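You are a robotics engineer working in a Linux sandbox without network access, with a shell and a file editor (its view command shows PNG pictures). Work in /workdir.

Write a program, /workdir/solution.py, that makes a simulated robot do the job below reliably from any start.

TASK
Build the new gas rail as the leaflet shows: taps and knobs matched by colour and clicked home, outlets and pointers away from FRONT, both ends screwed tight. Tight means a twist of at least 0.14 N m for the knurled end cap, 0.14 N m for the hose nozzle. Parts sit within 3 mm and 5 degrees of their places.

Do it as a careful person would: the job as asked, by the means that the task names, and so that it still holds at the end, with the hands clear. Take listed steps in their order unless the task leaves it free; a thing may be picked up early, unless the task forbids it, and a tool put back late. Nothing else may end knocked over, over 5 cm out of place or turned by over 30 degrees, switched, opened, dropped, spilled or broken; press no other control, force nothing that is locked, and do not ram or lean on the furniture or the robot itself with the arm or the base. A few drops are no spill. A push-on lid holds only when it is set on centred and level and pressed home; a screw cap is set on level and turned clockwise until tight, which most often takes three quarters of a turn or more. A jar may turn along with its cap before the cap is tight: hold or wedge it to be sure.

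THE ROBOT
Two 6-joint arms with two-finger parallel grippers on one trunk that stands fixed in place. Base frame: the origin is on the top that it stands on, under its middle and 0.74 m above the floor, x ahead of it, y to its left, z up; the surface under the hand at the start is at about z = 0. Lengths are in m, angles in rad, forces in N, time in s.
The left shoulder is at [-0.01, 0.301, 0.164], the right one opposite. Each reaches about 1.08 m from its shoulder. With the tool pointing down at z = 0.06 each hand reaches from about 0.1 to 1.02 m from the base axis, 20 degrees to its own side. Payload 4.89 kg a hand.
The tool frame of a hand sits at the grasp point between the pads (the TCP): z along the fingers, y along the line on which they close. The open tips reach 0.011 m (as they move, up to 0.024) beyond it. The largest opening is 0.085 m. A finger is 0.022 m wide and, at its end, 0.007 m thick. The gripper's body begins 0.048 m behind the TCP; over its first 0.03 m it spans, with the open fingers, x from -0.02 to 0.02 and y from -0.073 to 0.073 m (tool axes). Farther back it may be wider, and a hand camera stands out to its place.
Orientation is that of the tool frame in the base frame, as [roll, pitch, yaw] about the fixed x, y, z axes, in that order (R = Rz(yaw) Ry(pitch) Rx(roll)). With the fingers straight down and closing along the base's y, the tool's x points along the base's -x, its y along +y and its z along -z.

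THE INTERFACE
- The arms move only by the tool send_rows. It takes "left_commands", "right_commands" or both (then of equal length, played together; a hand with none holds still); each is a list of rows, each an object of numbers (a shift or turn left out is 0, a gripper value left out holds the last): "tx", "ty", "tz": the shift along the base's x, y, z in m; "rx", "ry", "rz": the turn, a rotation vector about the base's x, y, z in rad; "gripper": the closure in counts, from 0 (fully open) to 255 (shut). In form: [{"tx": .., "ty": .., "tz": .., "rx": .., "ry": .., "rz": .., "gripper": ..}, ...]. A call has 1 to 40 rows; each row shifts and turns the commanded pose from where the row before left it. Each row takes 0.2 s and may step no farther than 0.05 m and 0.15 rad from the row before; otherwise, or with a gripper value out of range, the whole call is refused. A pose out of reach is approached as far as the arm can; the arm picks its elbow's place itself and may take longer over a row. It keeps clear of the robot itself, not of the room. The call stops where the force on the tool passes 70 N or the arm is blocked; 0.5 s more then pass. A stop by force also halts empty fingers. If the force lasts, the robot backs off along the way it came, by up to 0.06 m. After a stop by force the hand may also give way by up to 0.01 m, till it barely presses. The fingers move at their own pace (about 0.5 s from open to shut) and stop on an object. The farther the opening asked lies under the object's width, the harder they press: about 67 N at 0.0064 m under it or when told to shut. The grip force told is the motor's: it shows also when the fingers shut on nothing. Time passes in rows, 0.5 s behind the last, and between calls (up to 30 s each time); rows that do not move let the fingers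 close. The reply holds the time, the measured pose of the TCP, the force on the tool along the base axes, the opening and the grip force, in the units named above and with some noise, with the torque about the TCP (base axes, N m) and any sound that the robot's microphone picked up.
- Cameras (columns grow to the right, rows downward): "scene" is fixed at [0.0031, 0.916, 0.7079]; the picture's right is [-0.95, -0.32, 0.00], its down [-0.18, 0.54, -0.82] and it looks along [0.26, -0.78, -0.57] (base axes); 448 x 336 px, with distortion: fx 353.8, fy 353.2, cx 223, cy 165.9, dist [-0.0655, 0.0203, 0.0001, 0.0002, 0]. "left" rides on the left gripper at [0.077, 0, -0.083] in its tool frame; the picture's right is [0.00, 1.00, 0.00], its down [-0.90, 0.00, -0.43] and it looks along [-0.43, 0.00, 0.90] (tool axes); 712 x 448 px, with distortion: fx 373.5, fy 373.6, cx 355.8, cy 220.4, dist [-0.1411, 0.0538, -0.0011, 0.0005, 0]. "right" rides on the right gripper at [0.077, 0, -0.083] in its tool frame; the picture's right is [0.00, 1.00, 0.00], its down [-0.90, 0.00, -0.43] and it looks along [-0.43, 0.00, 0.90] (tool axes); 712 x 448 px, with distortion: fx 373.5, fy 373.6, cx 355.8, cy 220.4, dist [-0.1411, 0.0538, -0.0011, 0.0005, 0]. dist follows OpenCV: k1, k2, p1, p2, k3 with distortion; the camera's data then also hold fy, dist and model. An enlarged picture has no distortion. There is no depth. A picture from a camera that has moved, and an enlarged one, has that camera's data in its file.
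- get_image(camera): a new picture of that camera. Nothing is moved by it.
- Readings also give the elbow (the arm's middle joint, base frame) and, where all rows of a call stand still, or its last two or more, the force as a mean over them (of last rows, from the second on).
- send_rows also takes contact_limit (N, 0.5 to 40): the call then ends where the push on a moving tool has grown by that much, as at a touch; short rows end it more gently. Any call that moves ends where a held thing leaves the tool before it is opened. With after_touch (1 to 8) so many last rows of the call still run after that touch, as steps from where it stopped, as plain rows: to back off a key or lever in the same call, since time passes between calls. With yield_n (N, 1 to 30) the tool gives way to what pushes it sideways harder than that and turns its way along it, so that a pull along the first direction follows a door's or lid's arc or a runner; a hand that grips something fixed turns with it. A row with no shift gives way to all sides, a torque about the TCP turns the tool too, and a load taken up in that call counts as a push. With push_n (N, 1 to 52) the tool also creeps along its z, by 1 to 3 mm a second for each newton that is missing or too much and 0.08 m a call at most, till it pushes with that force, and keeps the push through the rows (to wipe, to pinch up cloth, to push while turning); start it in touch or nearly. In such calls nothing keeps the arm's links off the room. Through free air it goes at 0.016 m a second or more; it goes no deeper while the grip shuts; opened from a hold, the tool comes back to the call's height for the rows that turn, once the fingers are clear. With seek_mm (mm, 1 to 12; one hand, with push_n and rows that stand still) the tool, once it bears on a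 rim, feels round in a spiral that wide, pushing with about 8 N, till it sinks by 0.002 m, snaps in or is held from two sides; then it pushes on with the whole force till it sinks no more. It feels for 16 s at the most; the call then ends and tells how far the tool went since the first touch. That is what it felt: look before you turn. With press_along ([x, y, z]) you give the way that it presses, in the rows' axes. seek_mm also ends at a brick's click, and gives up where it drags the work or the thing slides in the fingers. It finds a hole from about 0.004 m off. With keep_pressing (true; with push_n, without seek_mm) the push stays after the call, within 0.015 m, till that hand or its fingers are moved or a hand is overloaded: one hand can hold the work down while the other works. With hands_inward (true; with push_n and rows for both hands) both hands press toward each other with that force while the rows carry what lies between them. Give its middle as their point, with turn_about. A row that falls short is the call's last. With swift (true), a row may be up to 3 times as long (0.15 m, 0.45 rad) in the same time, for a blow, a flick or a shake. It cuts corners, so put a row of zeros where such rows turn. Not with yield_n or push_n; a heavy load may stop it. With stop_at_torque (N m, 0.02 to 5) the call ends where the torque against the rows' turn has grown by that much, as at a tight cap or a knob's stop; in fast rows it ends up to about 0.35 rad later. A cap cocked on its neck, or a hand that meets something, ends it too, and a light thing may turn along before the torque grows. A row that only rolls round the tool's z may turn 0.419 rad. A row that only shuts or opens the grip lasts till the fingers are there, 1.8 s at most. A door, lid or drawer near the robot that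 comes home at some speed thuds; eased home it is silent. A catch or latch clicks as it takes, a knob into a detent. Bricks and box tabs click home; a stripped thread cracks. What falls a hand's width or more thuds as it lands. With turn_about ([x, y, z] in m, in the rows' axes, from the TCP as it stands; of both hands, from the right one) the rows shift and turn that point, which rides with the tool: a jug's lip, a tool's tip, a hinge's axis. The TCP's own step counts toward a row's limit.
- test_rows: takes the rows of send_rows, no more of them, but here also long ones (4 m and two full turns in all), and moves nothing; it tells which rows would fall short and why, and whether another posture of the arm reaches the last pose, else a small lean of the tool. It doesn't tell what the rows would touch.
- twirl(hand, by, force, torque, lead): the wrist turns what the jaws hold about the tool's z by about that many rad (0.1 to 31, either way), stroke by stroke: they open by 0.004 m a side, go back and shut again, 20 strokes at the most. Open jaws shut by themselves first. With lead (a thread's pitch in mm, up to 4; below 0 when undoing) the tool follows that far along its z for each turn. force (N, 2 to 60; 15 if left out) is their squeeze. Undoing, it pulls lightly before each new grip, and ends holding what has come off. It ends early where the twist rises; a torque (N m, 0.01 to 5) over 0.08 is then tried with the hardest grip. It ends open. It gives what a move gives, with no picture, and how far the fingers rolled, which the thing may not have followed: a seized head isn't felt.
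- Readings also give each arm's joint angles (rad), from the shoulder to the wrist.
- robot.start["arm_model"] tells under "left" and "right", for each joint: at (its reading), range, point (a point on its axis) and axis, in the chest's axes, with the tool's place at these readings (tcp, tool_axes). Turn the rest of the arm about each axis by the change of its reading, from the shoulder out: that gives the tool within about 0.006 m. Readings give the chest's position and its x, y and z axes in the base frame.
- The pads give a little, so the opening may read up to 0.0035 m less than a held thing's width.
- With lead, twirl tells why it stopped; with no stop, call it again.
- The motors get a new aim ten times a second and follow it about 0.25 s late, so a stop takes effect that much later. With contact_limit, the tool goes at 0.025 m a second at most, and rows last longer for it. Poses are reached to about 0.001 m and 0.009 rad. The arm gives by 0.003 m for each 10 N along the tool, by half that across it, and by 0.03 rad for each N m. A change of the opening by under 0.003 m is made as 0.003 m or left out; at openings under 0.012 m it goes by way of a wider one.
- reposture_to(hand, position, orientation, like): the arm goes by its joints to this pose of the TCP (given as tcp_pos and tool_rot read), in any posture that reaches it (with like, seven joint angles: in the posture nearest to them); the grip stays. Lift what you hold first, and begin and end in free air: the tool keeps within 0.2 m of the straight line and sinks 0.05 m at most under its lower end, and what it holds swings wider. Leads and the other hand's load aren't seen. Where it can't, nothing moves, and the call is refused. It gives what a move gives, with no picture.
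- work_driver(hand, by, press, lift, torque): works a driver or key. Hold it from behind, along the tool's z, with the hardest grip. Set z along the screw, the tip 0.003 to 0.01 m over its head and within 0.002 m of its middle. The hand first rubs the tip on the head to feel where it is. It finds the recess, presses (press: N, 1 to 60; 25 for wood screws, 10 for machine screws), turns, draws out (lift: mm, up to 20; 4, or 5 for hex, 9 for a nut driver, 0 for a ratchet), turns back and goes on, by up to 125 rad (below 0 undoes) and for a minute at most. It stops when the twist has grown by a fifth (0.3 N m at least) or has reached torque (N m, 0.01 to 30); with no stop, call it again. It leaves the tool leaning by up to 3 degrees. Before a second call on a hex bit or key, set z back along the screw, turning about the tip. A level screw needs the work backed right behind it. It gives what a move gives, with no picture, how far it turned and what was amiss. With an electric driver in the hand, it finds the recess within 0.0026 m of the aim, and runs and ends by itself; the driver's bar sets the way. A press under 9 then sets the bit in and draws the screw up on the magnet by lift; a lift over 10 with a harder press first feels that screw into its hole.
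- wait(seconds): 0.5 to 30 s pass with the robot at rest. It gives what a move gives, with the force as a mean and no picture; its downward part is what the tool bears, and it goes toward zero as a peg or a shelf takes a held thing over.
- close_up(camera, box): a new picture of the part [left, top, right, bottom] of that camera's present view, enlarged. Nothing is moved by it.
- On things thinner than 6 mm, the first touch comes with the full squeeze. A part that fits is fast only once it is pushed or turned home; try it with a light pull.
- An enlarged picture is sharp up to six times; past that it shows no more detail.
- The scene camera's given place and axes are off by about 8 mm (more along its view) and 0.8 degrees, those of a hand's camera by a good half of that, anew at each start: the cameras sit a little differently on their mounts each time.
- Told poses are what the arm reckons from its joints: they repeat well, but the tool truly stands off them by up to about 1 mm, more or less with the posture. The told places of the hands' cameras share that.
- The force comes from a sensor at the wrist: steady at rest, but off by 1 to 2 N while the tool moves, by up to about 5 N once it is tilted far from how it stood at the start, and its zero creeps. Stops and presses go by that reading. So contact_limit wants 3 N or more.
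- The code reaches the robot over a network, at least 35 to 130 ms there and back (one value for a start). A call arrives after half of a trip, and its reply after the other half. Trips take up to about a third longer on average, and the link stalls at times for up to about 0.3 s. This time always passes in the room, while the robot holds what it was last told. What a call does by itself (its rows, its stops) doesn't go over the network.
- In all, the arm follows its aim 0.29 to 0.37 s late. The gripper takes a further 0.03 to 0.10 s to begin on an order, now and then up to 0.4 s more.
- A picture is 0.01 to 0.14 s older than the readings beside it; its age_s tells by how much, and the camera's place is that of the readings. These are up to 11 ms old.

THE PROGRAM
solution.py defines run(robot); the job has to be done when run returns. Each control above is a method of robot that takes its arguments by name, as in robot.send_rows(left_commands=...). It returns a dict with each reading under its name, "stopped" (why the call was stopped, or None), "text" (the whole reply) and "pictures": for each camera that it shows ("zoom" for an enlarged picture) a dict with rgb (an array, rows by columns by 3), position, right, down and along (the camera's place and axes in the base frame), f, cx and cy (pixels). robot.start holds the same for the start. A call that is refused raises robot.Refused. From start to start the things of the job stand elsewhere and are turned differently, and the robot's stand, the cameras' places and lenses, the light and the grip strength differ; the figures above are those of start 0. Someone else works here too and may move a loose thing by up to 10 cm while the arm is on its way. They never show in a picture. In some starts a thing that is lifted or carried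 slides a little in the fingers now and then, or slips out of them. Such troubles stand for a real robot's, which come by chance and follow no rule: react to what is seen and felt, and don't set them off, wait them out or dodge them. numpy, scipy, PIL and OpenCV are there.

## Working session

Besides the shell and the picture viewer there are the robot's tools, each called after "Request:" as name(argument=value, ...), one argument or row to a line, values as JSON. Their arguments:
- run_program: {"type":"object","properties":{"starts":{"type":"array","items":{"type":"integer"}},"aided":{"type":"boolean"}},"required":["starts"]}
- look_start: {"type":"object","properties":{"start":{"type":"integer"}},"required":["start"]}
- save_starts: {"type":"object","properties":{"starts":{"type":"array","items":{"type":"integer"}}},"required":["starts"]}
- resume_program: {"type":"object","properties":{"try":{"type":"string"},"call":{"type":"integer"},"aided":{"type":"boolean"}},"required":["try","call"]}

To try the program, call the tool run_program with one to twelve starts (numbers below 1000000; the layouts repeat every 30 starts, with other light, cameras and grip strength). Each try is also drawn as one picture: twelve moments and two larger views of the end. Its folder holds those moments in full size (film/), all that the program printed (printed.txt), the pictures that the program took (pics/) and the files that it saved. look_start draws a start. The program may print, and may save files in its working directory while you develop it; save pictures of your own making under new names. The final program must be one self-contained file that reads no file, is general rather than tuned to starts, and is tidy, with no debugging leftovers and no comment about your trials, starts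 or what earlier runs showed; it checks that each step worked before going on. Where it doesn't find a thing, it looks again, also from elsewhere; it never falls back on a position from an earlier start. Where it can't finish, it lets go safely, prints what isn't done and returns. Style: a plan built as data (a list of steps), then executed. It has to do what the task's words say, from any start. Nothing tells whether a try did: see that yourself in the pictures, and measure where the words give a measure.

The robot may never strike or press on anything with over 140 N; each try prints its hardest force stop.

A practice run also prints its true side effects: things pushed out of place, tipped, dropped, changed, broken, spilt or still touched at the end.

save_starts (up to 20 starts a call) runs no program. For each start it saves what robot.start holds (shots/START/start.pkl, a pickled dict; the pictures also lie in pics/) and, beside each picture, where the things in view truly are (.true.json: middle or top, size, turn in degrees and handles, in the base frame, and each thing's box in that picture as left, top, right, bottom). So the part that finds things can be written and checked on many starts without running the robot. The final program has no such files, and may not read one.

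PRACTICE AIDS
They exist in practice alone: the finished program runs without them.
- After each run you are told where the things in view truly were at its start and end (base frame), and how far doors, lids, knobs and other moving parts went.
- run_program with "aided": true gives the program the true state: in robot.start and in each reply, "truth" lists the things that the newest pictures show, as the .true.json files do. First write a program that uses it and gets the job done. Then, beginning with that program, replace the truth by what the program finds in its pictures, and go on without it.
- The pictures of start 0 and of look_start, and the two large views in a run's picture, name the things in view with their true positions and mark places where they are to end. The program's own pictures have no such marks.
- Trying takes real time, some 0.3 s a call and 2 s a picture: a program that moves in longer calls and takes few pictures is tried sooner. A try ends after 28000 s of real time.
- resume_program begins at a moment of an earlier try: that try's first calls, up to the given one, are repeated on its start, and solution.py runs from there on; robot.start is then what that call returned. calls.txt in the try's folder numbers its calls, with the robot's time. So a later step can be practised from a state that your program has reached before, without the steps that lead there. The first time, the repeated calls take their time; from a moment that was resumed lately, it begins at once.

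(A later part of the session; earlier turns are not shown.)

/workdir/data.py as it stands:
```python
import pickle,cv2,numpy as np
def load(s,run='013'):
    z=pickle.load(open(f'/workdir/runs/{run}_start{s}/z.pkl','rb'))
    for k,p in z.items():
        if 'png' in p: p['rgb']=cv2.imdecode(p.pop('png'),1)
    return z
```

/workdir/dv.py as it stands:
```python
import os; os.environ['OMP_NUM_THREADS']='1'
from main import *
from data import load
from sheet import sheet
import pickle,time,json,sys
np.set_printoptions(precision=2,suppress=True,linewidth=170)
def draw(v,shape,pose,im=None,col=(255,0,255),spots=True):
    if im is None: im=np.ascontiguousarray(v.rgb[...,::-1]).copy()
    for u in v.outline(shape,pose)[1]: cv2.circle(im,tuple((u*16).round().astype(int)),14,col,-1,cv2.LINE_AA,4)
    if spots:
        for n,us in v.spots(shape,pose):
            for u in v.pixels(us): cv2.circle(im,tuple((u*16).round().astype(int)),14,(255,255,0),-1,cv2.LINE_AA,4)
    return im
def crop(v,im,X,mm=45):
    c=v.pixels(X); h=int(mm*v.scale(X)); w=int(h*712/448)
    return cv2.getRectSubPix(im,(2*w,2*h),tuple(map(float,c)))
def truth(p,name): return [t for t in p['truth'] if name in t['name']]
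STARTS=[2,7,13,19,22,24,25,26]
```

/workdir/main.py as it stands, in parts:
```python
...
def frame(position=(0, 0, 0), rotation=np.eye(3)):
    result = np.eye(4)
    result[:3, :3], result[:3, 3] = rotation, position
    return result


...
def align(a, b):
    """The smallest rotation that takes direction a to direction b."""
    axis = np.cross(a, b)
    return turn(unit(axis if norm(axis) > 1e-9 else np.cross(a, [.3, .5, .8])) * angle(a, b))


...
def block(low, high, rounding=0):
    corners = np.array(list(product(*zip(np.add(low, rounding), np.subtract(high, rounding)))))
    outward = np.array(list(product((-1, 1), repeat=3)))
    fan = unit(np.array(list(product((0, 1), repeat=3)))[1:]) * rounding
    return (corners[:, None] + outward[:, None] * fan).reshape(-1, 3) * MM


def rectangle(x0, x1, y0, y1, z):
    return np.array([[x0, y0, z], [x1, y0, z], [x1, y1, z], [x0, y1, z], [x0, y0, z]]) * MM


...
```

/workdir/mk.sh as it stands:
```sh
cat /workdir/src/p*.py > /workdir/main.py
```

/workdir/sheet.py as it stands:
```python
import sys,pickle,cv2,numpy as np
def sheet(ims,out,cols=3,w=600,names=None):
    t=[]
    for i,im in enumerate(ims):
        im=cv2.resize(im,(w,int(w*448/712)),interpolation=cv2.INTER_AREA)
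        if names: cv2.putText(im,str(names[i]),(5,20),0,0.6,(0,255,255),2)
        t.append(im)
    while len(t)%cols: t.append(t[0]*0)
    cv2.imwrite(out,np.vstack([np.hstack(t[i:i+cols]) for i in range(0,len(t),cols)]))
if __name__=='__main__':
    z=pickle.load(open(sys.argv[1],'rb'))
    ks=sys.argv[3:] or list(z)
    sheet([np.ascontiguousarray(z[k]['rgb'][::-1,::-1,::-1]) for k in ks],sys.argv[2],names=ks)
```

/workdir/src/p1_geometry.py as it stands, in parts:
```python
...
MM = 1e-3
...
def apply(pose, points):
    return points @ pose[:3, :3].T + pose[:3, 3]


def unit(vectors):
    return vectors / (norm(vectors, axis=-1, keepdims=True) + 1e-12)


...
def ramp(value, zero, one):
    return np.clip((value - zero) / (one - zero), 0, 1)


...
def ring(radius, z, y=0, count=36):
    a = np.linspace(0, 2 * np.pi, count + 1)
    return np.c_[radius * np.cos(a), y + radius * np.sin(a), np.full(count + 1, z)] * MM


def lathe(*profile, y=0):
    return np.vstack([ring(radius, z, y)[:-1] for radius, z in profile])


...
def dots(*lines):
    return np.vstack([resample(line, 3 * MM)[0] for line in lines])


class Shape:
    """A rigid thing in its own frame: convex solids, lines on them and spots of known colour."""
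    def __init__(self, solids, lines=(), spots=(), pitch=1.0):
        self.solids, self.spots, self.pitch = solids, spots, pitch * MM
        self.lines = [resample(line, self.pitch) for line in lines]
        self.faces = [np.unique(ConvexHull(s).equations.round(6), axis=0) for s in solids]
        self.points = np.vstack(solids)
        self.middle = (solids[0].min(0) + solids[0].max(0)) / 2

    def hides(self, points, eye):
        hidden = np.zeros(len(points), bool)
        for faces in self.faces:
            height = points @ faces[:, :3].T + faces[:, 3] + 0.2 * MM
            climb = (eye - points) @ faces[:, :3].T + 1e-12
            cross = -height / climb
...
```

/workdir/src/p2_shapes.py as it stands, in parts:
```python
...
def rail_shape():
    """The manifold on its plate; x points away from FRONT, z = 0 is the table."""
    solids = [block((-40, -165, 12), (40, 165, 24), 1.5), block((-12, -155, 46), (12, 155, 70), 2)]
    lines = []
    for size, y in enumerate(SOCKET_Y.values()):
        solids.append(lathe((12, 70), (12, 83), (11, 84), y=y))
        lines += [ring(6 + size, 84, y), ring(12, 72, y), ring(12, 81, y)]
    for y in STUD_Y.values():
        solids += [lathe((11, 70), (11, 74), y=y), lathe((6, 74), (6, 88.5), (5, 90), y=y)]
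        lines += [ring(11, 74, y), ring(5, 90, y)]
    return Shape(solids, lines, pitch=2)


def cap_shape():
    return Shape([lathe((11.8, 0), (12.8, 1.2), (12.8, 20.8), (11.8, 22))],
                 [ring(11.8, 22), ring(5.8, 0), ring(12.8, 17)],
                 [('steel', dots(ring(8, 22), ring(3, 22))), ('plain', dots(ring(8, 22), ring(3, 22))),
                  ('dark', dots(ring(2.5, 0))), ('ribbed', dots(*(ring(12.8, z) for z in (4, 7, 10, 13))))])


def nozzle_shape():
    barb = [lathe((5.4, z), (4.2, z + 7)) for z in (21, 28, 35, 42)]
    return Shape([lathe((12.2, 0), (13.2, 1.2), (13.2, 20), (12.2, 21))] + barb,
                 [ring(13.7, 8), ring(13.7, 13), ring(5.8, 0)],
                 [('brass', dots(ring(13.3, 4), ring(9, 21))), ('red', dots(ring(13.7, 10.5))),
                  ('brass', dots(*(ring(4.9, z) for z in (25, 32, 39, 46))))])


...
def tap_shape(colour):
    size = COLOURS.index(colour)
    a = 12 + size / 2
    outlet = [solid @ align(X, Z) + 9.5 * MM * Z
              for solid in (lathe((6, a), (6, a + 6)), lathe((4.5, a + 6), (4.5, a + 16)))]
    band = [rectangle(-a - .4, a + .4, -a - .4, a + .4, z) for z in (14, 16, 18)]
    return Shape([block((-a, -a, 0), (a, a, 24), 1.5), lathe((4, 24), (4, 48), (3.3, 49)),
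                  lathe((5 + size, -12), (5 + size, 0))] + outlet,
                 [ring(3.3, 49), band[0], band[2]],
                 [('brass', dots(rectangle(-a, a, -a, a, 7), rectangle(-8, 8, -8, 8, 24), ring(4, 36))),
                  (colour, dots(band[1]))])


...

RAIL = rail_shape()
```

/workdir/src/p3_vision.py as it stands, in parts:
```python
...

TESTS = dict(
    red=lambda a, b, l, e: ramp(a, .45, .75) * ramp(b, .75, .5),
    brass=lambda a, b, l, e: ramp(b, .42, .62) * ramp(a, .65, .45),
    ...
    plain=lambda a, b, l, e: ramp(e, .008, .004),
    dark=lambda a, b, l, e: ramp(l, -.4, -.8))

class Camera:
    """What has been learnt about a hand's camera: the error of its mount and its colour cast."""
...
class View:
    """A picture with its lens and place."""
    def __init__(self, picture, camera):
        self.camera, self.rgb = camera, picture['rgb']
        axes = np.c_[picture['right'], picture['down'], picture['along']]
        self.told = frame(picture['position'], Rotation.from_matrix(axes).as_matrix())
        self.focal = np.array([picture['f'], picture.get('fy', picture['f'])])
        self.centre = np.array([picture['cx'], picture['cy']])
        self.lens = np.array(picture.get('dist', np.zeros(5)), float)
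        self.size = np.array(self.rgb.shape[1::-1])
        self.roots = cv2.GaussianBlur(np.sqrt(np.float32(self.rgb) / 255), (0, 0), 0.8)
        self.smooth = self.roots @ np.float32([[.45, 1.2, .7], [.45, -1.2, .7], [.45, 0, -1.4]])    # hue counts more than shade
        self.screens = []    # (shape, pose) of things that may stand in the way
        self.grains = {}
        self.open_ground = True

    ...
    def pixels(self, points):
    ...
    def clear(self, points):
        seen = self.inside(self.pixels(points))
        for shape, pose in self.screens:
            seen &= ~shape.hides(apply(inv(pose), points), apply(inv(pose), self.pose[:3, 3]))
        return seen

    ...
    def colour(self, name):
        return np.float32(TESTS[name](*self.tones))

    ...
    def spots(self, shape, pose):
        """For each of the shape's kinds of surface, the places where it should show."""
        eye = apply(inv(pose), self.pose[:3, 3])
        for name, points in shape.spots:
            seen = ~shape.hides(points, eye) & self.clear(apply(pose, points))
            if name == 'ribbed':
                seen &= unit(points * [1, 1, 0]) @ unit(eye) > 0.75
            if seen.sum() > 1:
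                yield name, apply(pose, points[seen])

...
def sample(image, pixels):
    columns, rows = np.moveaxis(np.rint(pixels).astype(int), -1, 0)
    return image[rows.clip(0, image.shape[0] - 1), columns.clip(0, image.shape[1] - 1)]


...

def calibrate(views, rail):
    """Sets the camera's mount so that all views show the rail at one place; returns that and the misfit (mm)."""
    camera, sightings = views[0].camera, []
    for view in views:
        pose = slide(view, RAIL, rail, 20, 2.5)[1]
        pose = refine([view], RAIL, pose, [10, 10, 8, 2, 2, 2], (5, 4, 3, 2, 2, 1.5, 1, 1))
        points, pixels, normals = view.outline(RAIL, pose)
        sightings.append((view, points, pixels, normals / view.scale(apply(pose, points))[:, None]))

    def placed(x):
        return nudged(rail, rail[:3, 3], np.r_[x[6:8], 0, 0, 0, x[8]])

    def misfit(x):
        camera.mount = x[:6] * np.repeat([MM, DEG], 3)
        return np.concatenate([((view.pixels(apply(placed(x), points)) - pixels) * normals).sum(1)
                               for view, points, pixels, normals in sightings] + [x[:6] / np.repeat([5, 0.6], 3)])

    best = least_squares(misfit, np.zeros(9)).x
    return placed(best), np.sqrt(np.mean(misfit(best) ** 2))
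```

View /workdir/v/a.png

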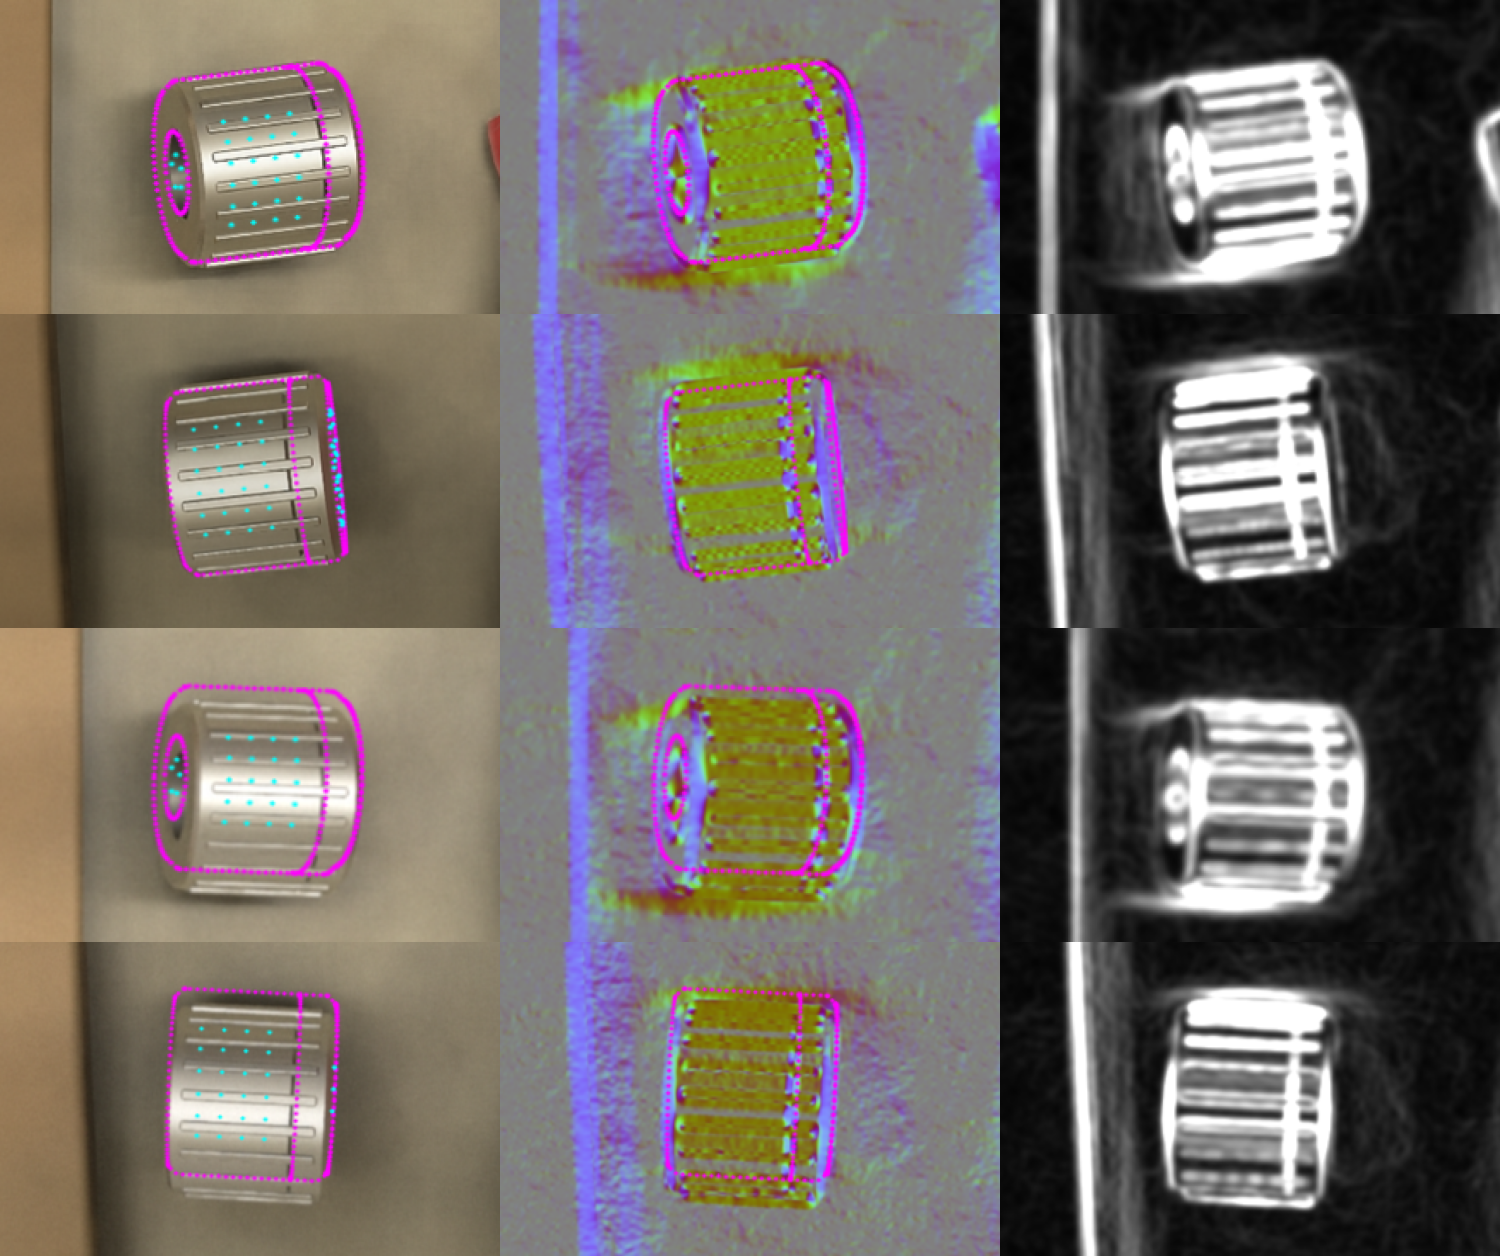

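```bash
cd /workdir && python3 - <<'E'
s=open('src/p1_geometry.py').read()
s=s.replace("self.solids, self.spots, self.pitch = solids, spots, pitch * MM","self.solids, self.pitch = solids, pitch * MM")
s=s.replace('''        self.middle = (solids[0].min(0) + solids[0].max(0)) / 2
''','''        self.middle = (solids[0].min(0) + solids[0].max(0)) / 2
        self.spots = [(name, points, np.array([self.outward(p) for p in points])) for name, points in spots]

    def outward(self, point):
        nearest = [faces[(faces @ np.r_[point, 1]).argmax()] for faces in self.faces]
        return min(nearest, key=lambda face: face @ np.r_[point, 1])[:3]
''')
open('src/p1_geometry.py','w').write(s)
s=open('src/p3_vision.py').read()
s=s.replace('''        for name, points in shape.spots:
            seen = ~shape.hides(points, eye) & self.clear(apply(pose, points))
            if name == 'ribbed':
                seen &= unit(points * [1, 1, 0]) @ unit(eye) > 0.75
''','''        for name, points, outward in shape.spots:
            seen = ~shape.hides(points, eye) & self.clear(apply(pose, points))
            seen &= outward @ unit(eye) > (0.75 if name == 'ribbed' else 0.25)
''')
s=s.replace("    dark=lambda a, b, l, e: ramp(l, -.4, -.8))","    hollow=lambda a, b, l, e: np.maximum(ramp(e, .005, .01), ramp(l, -.7, -1)))")
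open('src/p3_vision.py','w').write(s)
s=open('src/p2_shapes.py').read()
a=s.index("def cap_shape"); b=s.index("def nozzle_shape")
s=s[:a]+'''def cap_shape():
    return Shape([lathe((11.8, 0), (12.8, 1.2), (12.8, 20.8), (11.8, 22))],
                 [ring(11.8, 22), ring(12.8, 20.8), ring(12.8, 16.7), ring(12.8, 1.2), ring(5.8, 0)],
                 [('steel', dots(ring(8, 22), ring(3, 22))), ('plain', dots(ring(5.5, 22), ring(2, 22))),
                  ('hollow', dots(ring(4.5, 0))), ('ribbed', dots(*(ring(12.8, z) for z in (4, 7, 10, 13))))])


'''+s[b:]
open('src/p2_shapes.py','w').write(s)
E
sh mk.sh; python3 t_part.py knurled | cut -c1-140; python3 t_part.py switch gas control | cut -c1-140 | awk 'NR%3==0'
```

```text
2 left_far0_knurled end cap  0.52 err [ 0.02  0.23 -0.12] tilt 0.4 0 yaw   [0.53 0.2  0.13 0.12] 1.0
2 left_hov1_knurled end cap  0.64 err [-0.91 -0.15  1.36] tilt 0.6 0 yaw   [0.7  0.16 0.13 0.11] 1.0
7 left_far0_knurled end cap  0.53 err [ 3.81 -1.74 -0.01] tilt 1.9 0 yaw   [0.6  0.15 0.14 0.12] 1.0
7 left_hov1_knurled end cap  0.61 err [ 2.22 -0.55  0.07] tilt 0.3 0 yaw   [0.68 0.18 0.1  0.1 ] 1.0
13 left_far0_knurled end cap  0.59 err [0.74 1.8  0.14] tilt 1.0 0 yaw   [0.66 0.2  0.12 0.11] 1.0
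13 left_hov1_knurled end cap  0.66 err [-0.81  0.91  0.  ] tilt 0.9 0 yaw   [0.71 0.18 0.11 0.11] 1.0
19 left_far0_knurled end cap  0.43 err [ 1.23  0.97 -0.16] tilt 88.6 87 yaw   [0.33 0.29 0.27 0.2 ] 0.9
19 left_hov1_knurled end cap  0.36 err [ 0.32 -0.05 -2.36] tilt 177.6 87 yaw   [0.4  0.33 0.27 0.26] 1.0
22 left_far0_knurled end cap  0.55 err [1.36 0.64 0.12] tilt 3.0 0 yaw   [0.51 0.14 0.11 0.11] 1.0
22 left_hov1_knurled end cap  0.63 err [-1.15  0.71 -0.22] tilt 2.5 0 yaw   [0.67 0.16 0.13 0.13] 1.0
24 left_far0_knurled end cap  0.44 err [ 1.13  0.25 -0.04] tilt 0.8 0 yaw   [0.47 0.17 0.12 0.11] 1.0
24 left_hov1_knurled end cap  0.58 err [ 1.16 -0.66  0.33] tilt 0.1 0 yaw   [0.65 0.15 0.13 0.12] 1.0
25 left_far0_knurled end cap  0.39 err [ 1.99  1.   -0.39] tilt 88.7 87 yaw   [0.32 0.3  0.26 0.2 ] 1.0
25 left_hov1_knurled end cap  0.39 err [ 1.73 -0.26 -0.59] tilt 90.7 87 yaw   [0.39 0.39 0.33 0.28] 1.0
26 left_far0_knurled end cap  0.48 err [ 0.6  -1.17  0.26] tilt 1.4 0 yaw   [0.53 0.17 0.11 0.11] 1.0
26 left_hov1_knurled end cap  0.64 err [-0.65 -1.05  0.31] tilt 0.5 0 yaw   [0.66 0.17 0.12 0.1 ] 1.0
2 right_hov2_ignition switch 0.69 err [-2.01 -0.38  0.63] tilt 90.3 90 yaw   [0.6  0.59 0.33 0.33] 1.0
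7 right_hov2_ignition switch 0.7 err [-0.44 -0.48  0.18] tilt 42.7 42 yaw   [0.65 0.63 0.62 0.6 ] 1.1
13 right_hov2_ignition switch 0.7 err [-0.19  0.79 -0.26] tilt 0.1 0 yaw   [0.72 0.58 0.57 0.57] 1.0
19 right_hov2_ignition switch 0.87 err [ 0.4   0.45 -0.21] tilt 0.6 0 yaw   [0.9  0.73 0.73 0.72] 1.1
22 right_hov2_ignition switch 0.39 err [-2.24  3.03 -5.42] tilt 0.3 26 yaw   [0.47 0.45 0.43 0.41] 1.1
24 right_hov2_ignition switch 0.73 err [ 1.08 -1.46 -0.19] tilt 0.8 0 yaw   [0.72 0.62 0.62 0.61] 1.1
25 right_hov2_ignition switch 0.83 err [-0.3  -0.21 -0.09] tilt 0.6 0 yaw   [0.84 0.76 0.74 0.73] 1.1
26 right_hov2_ignition switch 0.64 err [-0.43 -0.55 -0.15] tilt 45.1 42 yaw   [0.63 0.6  0.58 0.56] 1.1
13 left_hov0_medium gas tap   0.24 err [ 6.78 -7.22  0.23] tilt 0.4 0 yaw -89.8 0.0 [0.16 0.14 0.13 0.13] 1.4
24 left_hov0_medium gas tap   0.48 err [-6.76 -8.56  0.4 ] tilt 0.1 0 yaw -269.9 0.0 [0.44 0.4  0.39 0.35] 1.4
2 right_hov3_small control k 0.78 err [-1.22  0.2   0.9 ] tilt 0.6 0 yaw -164.5 -164.0 [0.69 0.61 0.58 0.49] 1.1
19 right_hov3_small control k 0.75 err [0.7  0.49 0.91] tilt 0.6 0 yaw -69.7 -70.0 [0.66 0.6  0.51 0.49] 1.1
25 right_hov3_small control k 0.72 err [0.2  0.2  0.77] tilt 0.6 0 yaw -100.3 -101.0 [0.63 0.58 0.5  0.39] 1.1
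7 right_hov4_medium control  0.76 err [ 0.67 -0.92  0.64] tilt 0.6 0 yaw -124.6 -125.0 [0.71 0.64 0.56 0.54] 1.3
22 right_hov4_medium control  0.79 err [-0.44  1.25  0.92] tilt 0.6 0 yaw -125.1 -125.0 [0.64 0.63 0.53 0.51] 1.2
26 right_hov4_medium control  0.76 err [-0.35 -0.14  0.82] tilt 0.5 0 yaw -125.1 -125.0 [0.68 0.65 0.56 0.49] 1.1
13 right_hov5_large control k 0.89 err [0.41 1.22 0.37] tilt 0.7 0 yaw -79.6 -80.0 [0.73 0.67 0.52 0.46] 1.4
24 right_hov5_large control k 0.83 err [ 0.93 -1.75  0.98] tilt 1.0 0 yaw -79.2 -80.0 [0.69 0.62 0.57 0.52] 1.3
```

```bash
cd /workdir && python3 - <<'E'
s=open('src/p2_shapes.py').read()
s=s.replace("('hollow', dots(ring(4.5, 0))), ","('hollow', dots(ring(4.5, 0))), ('plain', dots(ring(8.8, 0))),\n                  ")
s=s.replace("for z in (14, 16, 18)]","for z in (14, 15, 16, 17, 18)]").replace("band[0], band[2]]","band[0], band[4]]")
s=s.replace("(colour, dots(band[1]))])","('brass', dots(*(ring(4.5, a + z) for z in (8, 11, 14))) @ align(X, Z) + 9.5 * MM * Z),\n                  (colour, dots(*band[1:4]))])")
s=s.replace("    return Shape(solids, lines, pitch=2)","""    return Shape(solids, lines, [('blue', dots(rectangle(-34, 34, -110, 110, 24))),
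                                 ('red', dots(rectangle(-34, -26, -152, -132, 24)))], pitch=2)""")
s=s.replace("RAIL = rail_shape()\n","""RAIL = rail_shape()
BOARD = Shape([block((-155, -400, 0), (155, 400, 12)), block((-120, 225, 12), (100, 275, 28))], pitch=4)


def hand_shape(opening):
    \"\"\"The fingers, in the tool's frame, as far as they hide things from the hand's camera.\"\"\"
    half, tip = opening / MM / 2, finger_reach(opening) / MM
    pads = [np.vstack([block((-11.5, half, tip - 1), (11.5, half + 8, tip)),
                       block((-12, half, tip - 39), (12, half + 16, tip - 36))]) for _ in range(1)]
    links = [np.vstack([block((-20, half + 2, tip - 40), (20, half + 24, tip - 36)), block((-20, 10, -65), (20, 73, -50))])]
    return Shape([solid * [1, side, 1] for solid in pads + links for side in (1, -1)])


def finger_reach(opening):
    \"\"\"How far the finger tips reach beyond the TCP.\"\"\"
    return np.interp(opening, [0.035, 0.05, 0.07, 0.085], [0.024, 0.021, 0.0165, 0.011])
""").replace("""    pads = [np.vstack([block((-11.5, half, tip - 1), (11.5, half + 8, tip)),
                       block((-12, half, tip - 39), (12, half + 16, tip - 36))]) for _ in range(1)]
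    links = [np.vstack([block((-20, half + 2, tip - 40), (20, half + 24, tip - 36)), block((-20, 10, -65), (20, 73, -50))])]
    return Shape([solid * [1, side, 1] for solid in pads + links for side in (1, -1)])""","""    pad = block((-11.5, half, tip - 1), (11.5, half + 8, tip)), block((-12, half, tip - 39), (12, half + 16, tip - 36))
    link = block((-20, half + 2, tip - 40), (20, half + 24, tip - 36)), block((-20, 10, -65), (20, 73, -50))
    return Shape([np.vstack(piece) * [1, side, 1] for piece in (pad, link) for side in (1, -1)])""")
open('src/p2_shapes.py','w').write(s)
s=open('src/p3_vision.py').read()
s=s.replace("self.open_ground = True","self.open_ground = False    # whether bare ground is expected round a part")
s=s.replace('''def calibrate(''','''def blobs(view):
    """Small things that stand out from their surroundings: (pixel, shares of some colours), strongest first."""
    scale = view.scale(view.ground(view.centre, 0.02))[0]
    ground = cv2.medianBlur(np.uint8(255 * view.roots), int(35 * scale) * 2 + 1) / np.float32(255)
    contrast = norm(view.smooth - ground @ HUE_WEIGHTS, axis=2).clip(0, 0.15)
    merit = cv2.GaussianBlur(contrast, (0, 0), 7 * scale) - cv2.GaussianBlur(contrast, (0, 0), 18 * scale)
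    peaks = np.argwhere((merit == cv2.dilate(merit, np.ones((int(24 * scale),) * 2))) & (merit > 0.016))[:, ::-1]
    shares = {name: cv2.GaussianBlur(view.colour(name), (0, 0), 8 * scale) for name in ('red', 'black', 'brass')}
    return [(peak, {name: sample(share, peak) for name, share in shares.items()}, sample(merit, peak))
            for peak in sorted(peaks, key=lambda peak: -sample(merit, peak))]


def calibrate(''')
s=s.replace("self.roots @ np.float32([[.45, 1.2, .7], [.45, -1.2, .7], [.45, 0, -1.4]])    # hue counts more than shade","self.roots @ HUE_WEIGHTS")
s=s.replace("\nTESTS = dict(","HUE_WEIGHTS = np.float32([[.45, 1.2, .7], [.45, -1.2, .7], [.45, 0, -1.4]])    # hue counts more than shade\n\nTESTS = dict(")
open('src/p3_vision.py','w').write(s)
E
sh mk.sh; cat > t_blob.py <<'E'
from dv import *
cal=pickle.load(open('cal.pkl','rb')); ims=[];names=[]; st={}
MOUNT=frame([.077,0,-.083],np.array([[0,1,0],[-.902,0,-.4317],[-.4317,0,.902]]).T)
for s in STARTS:
    z=load(s)
    for k in ['left_first','left_s0','right_s0','right_s1']:
        cam=Camera(); cam.mount,cam.tint,rail=cal[s,k.split('_')[0]]; v=View(z[k],cam)
        v.screens=[(hand_shape(.085),v.told@inv(MOUNT)),(RAIL,rail)]
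        im=draw(v,BOARD,rail); draw(v,v.screens[0][0],v.screens[0][1],im) if 0 else 0
        v2=View(z[k],cam); draw(v2,*v.screens[0],im,(0,255,0)); seen=set()
        for u,sh,m in blobs(v):
            P=v.ground(u,.025); L=apply(inv(rail),P)[0]
            if not(v.clear(P)[0] and L[0]<.175 and -.41<L[1]<.465 and P[0,0]>.02): continue
            T=min(z[k]['truth'],key=lambda t:norm(v.pixels(np.array(t['centre']))-u)); d=norm(v.pixels(np.array(T['centre']))-u)
            n=T['name'].split()[-1] if d<22 else 'junk'; st.setdefault(n,[]).append([m*100,*sh.values(),min(d,99)]); seen.add(tuple(T['centre']) if d<22 else 0)
            cv2.circle(im,tuple(map(int,u)),16,(0,0,255) if n=='junk' else (0,255,255),2)
        for T in z[k]['truth']:
            if T['name'].split()[-1] in('tap','knob','cap','nozzle','switch') and tuple(T['centre']) not in seen and v.clear(np.array([T['centre']]))[0]: print('missed',s,k,T['name'],v.pixels(np.array(T['centre'])))
        if s in(7,19,26): ims.append(im); names.append(f'{s} {k}')
for n,a in st.items(): a=np.array(a); print(n,len(a),a.min(0),np.median(a,0),a.max(0))
sheet(ims,'v/a.png',cols=4,w=490,names=names)
E
python3 t_blob.py
```

```text
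missed 7 left_first small gas tap [578.77 195.34]
switch 63 [3.59 0.23 0.   0.   0.08] [6.96 0.75 0.   0.   2.2 ] [ 7.45  0.81  0.23  0.   12.18]
knob 72 [5.6  0.   0.58 0.   0.75] [6.25 0.   0.77 0.   6.27] [ 7.39  0.    0.85  0.04 15.42]
nozzle 21 [4.97 0.   0.   0.38 6.56] [ 5.76  0.11  0.    0.56 11.58] [ 6.37  0.17  0.02  0.68 20.51]
cap 17 [3.95 0.   0.   0.   0.29] [5.95 0.   0.   0.   3.57] [ 6.8   0.    0.41  0.   14.96]
tap 77 [3.27 0.   0.   0.07 0.4 ] [4.81 0.   0.   0.83 9.13] [ 6.17  0.    0.14  0.93 21.63]
junk 713 [ 1.6   0.    0.    0.   22.01] [ 3.06  0.    0.06  0.   71.23] [ 5.96  0.46  1.    0.87 99.  ]
```

View /workdir/v/a.png

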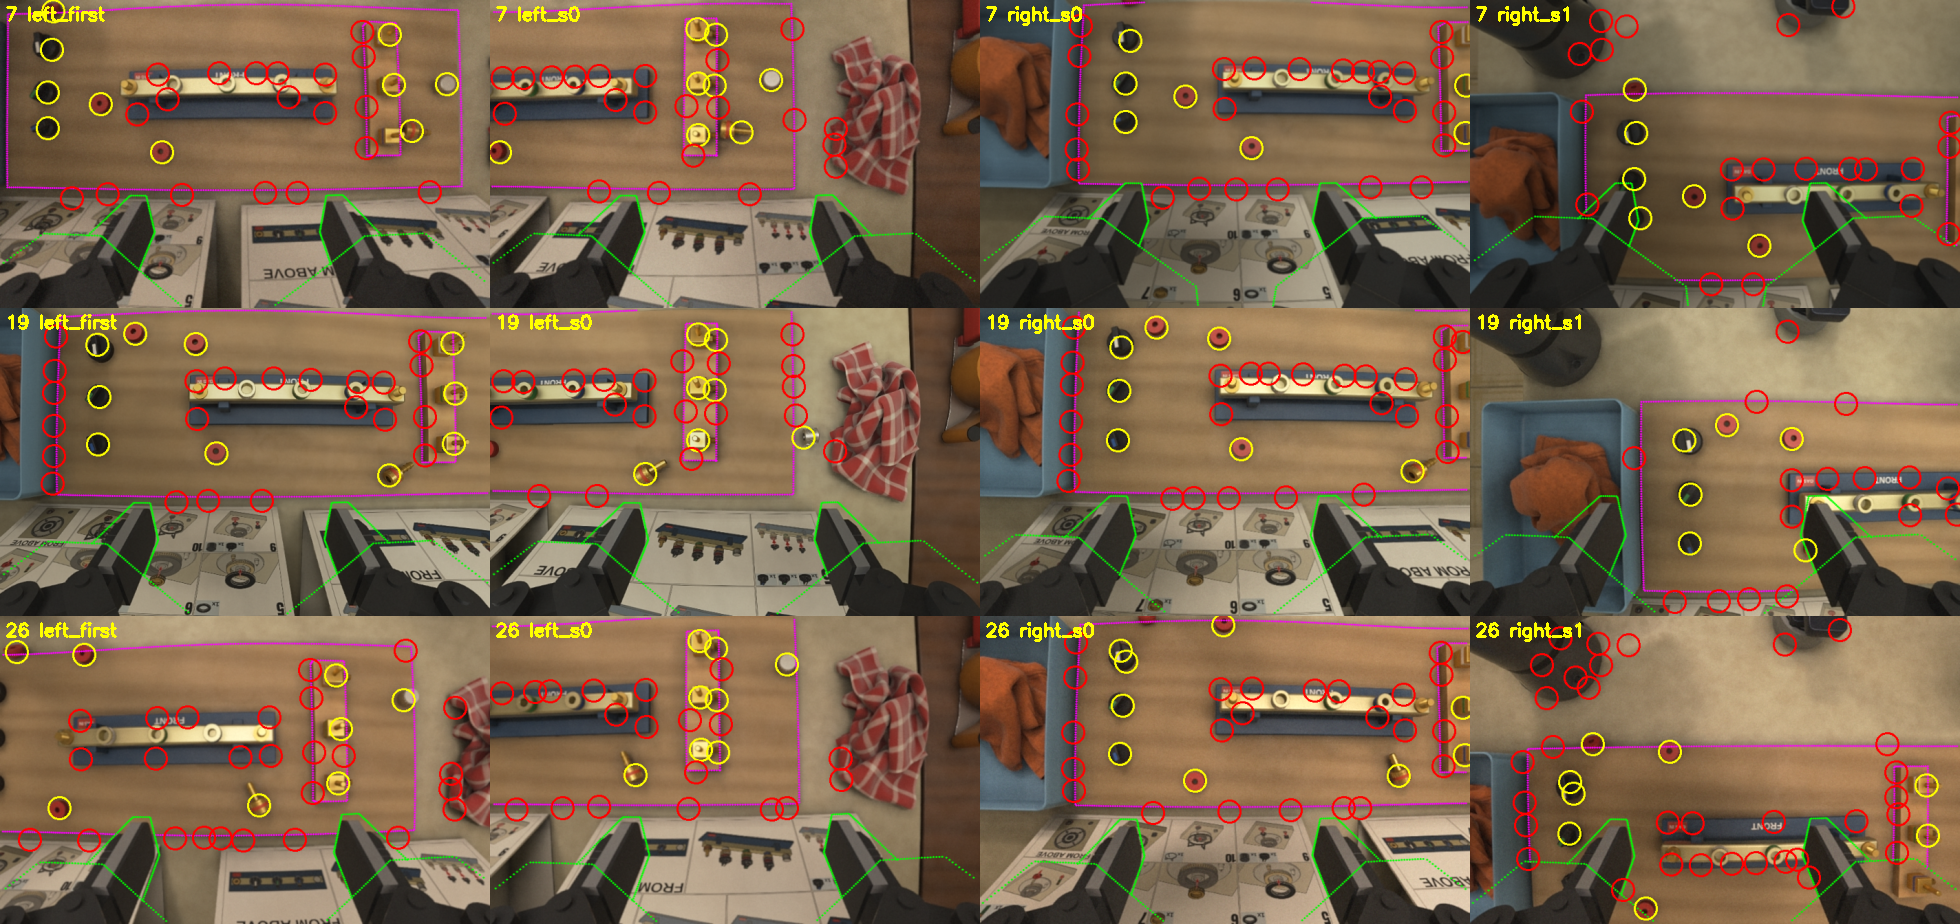

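```bash
cd /workdir && python3 - <<'E'
s=open('src/p3_vision.py').read()
s=s.replace('''    merit = cv2.GaussianBlur(contrast, (0, 0), 7 * scale) - cv2.GaussianBlur(contrast, (0, 0), 18 * scale)
''','''    soft = cv2.GaussianBlur(contrast, (0, 0), 10 * scale)
    xx, xy, yy = (cv2.Sobel(soft, -1, *order) / 4 for order in ((2, 0), (1, 1), (0, 2)))
    merit = -((xx + yy) / 2 + np.hypot((xx - yy) / 2, xy)) * (10 * scale) ** 2
''').replace("merit > 0.016","merit > 0.012")
open('src/p3_vision.py','w').write(s)
s=open('t_blob.py').read().replace("P=v.ground(u,.025)","P=v.ground(u,.018)").replace("a.min(0),np.median(a,0),a.max(0))","a.min(0),np.median(a,0),a.max(0),np.sort(a[:,0])[[0,1,2,3,4]] if n!='junk' else [(t,(a[:,0]>t).sum()) for t in (1.5,2,2.5,3)])")
open('t_blob.py','w').write(s)
E
sh mk.sh; python3 t_blob.py
```

```text
missed 7 left_first hose nozzle [608.9  188.73]
switch 62 [2.26 0.53 0.   0.   0.38] [3.64 0.74 0.   0.   2.36] [4.12 0.82 0.02 0.   7.21] [2.26 2.42 2.52 2.53 2.81]
knob 90 [2.4  0.   0.47 0.   0.71] [2.82 0.   0.71 0.   8.76] [ 3.88  0.    0.81  0.06 17.67] [2.4  2.45 2.52 2.53 2.53]
cap 18 [1.46 0.   0.   0.   1.48] [2.69 0.   0.   0.   5.69] [ 3.5   0.    0.35  0.04 15.91] [1.46 1.84 2.03 2.13 2.13]
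tap 77 [1.22 0.   0.   0.06 0.78] [ 2.19  0.    0.    0.78 11.37] [ 3.08  0.05  0.13  0.9  21.9 ] [1.22 1.41 1.49 1.59 1.69]
nozzle 24 [ 1.24  0.    0.    0.32 12.1 ] [ 2.48  0.11  0.    0.48 14.95] [ 3.16  0.18  0.02  0.66 21.01] [1.24 1.44 1.58 1.59 1.66]
junk 126 [ 1.2   0.    0.    0.   22.27] [ 1.46  0.    0.    0.   54.49] [ 2.46  0.38  1.    0.88 99.  ] [(1.5, np.int64(57)), (2, np.int64(17)), (2.5, np.int64(0)), (3, np.int64(0))]
```

```bash
cd /workdir && ls && cat mk.sh && cat src/p0_head.py src/p1_geometry.py
```

```text
__pycache__
cal.pkl
cs.py
data.py
devlib.py
dv.py
geo1.py
geo2.py
geo3.py
gt.pkl
layouts.txt
main.py
mk.sh
pics
runs
sheet.py
shots
solution.py
src
start0
t1.py
t_b.py
t_big.py
t_blob.py
t_cal.py
t_gt.py
t_part.py
tab.py
v
vis0.py
x0.pkl
cat /workdir/src/p*.py > /workdir/main.py
"""Builds the gas rail: nozzle and end cap screwed on, then taps, ignition switches and knobs."""
from dataclasses import dataclass
from functools import cached_property
from itertools import product
from operator import itemgetter

import cv2
import numpy as np
from numpy.linalg import inv, norm
from scipy.optimize import least_squares
from scipy.spatial import ConvexHull
from scipy.spatial.transform import Rotation

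# ---------------------------------------------------------------- geometry

MM = 1e-3
DEG = np.pi / 180
X, Y, Z = np.eye(3)


def turn(vector):
    return Rotation.from_rotvec(vector).as_matrix()


def turn_between(before, after):
    """Rotation vector, in base axes, that takes one frame's axes to the other's."""
    return Rotation.from_matrix(after[:3, :3] @ before[:3, :3].T).as_rotvec()


def frame(position=(0, 0, 0), rotation=np.eye(3)):
    result = np.eye(4)
    result[:3, :3], result[:3, 3] = rotation, position
    return result


def shifted(pose, shift):
    return frame(shift) @ pose


def apply(pose, points):
    return points @ pose[:3, :3].T + pose[:3, 3]


def unit(vectors):
    return vectors / (norm(vectors, axis=-1, keepdims=True) + 1e-12)


def angle(a, b):
    return np.arccos(np.clip(unit(a) @ unit(b), -1, 1))


def align(a, b):
    """The smallest rotation that takes direction a to direction b."""
    axis = np.cross(a, b)
    return turn(unit(axis if norm(axis) > 1e-9 else np.cross(a, [.3, .5, .8])) * angle(a, b))


def ramp(value, zero, one):
    return np.clip((value - zero) / (one - zero), 0, 1)


# ---------------------------------------------------------------- shapes (measures in mm)

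def ring(radius, z, y=0, count=36):
    a = np.linspace(0, 2 * np.pi, count + 1)
    return np.c_[radius * np.cos(a), y + radius * np.sin(a), np.full(count + 1, z)] * MM


def lathe(*profile, y=0):
    return np.vstack([ring(radius, z, y)[:-1] for radius, z in profile])


def block(low, high, rounding=0):
    corners = np.array(list(product(*zip(np.add(low, rounding), np.subtract(high, rounding)))))
    outward = np.array(list(product((-1, 1), repeat=3)))
    fan = unit(np.array(list(product((0, 1), repeat=3)))[1:]) * rounding
    return (corners[:, None] + outward[:, None] * fan).reshape(-1, 3) * MM


def rectangle(x0, x1, y0, y1, z):
    return np.array([[x0, y0, z], [x1, y0, z], [x1, y1, z], [x0, y1, z], [x0, y0, z]]) * MM


def resample(line, pitch):
    """Evenly spaced points of a polyline, and its direction at each."""
    run = np.r_[0, np.cumsum(norm(np.diff(line, axis=0), axis=1))]
    at = np.arange(pitch / 2, run[-1], pitch)
    i = np.searchsorted(run, at) - 1
    direction = unit(line[i + 1] - line[i])
    return line[i] + direction * (at - run[i])[:, None], direction


def dots(*lines):
    return np.vstack([resample(line, 3 * MM)[0] for line in lines])


class Shape:
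    """A rigid thing in its own frame: convex solids, lines on them and spots of known colour."""

    def __init__(self, solids, lines=(), spots=(), pitch=1.0):
        self.solids, self.pitch = solids, pitch * MM
        self.lines = [resample(line, self.pitch) for line in lines]
        self.faces = [np.unique(ConvexHull(s).equations.round(6), axis=0) for s in solids]
        self.points = np.vstack(solids)
        self.middle = (solids[0].min(0) + solids[0].max(0)) / 2
        self.spots = [(name, points, np.array([self.outward(p) for p in points])) for name, points in spots]

    def outward(self, point):
        nearest = [faces[(faces @ np.r_[point, 1]).argmax()] for faces in self.faces]
        return min(nearest, key=lambda face: face @ np.r_[point, 1])[:3]

    def hides(self, points, eye):
        hidden = np.zeros(len(points), bool)
        for faces in self.faces:
            height = points @ faces[:, :3].T + faces[:, 3] + 0.2 * MM
            climb = (eye - points) @ faces[:, :3].T + 1e-12
            cross = -height / climb
            hidden |= np.where(climb < 0, cross, 0).max(1).clip(0) < np.where(climb > 0, cross, 1).min(1)
        return hidden

    def outline(self, eye):
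        """The edge points that are seen from the eye, and the edges' directions."""
        pieces = list(self.lines)
        for solid in self.solids:
            seen = (solid - eye) @ align(Z, solid.mean(0) - eye)
            hull = cv2.convexHull(np.float32(seen[:, :2] / seen[:, 2:] * 1e3), returnPoints=False).ravel()
            pieces.append(resample(solid[np.r_[hull, hull[0]]], self.pitch))
        points, directions = map(np.vstack, zip(*pieces))
        keep = ~self.hides(points, eye)
        return points[keep], directions[keep]
```

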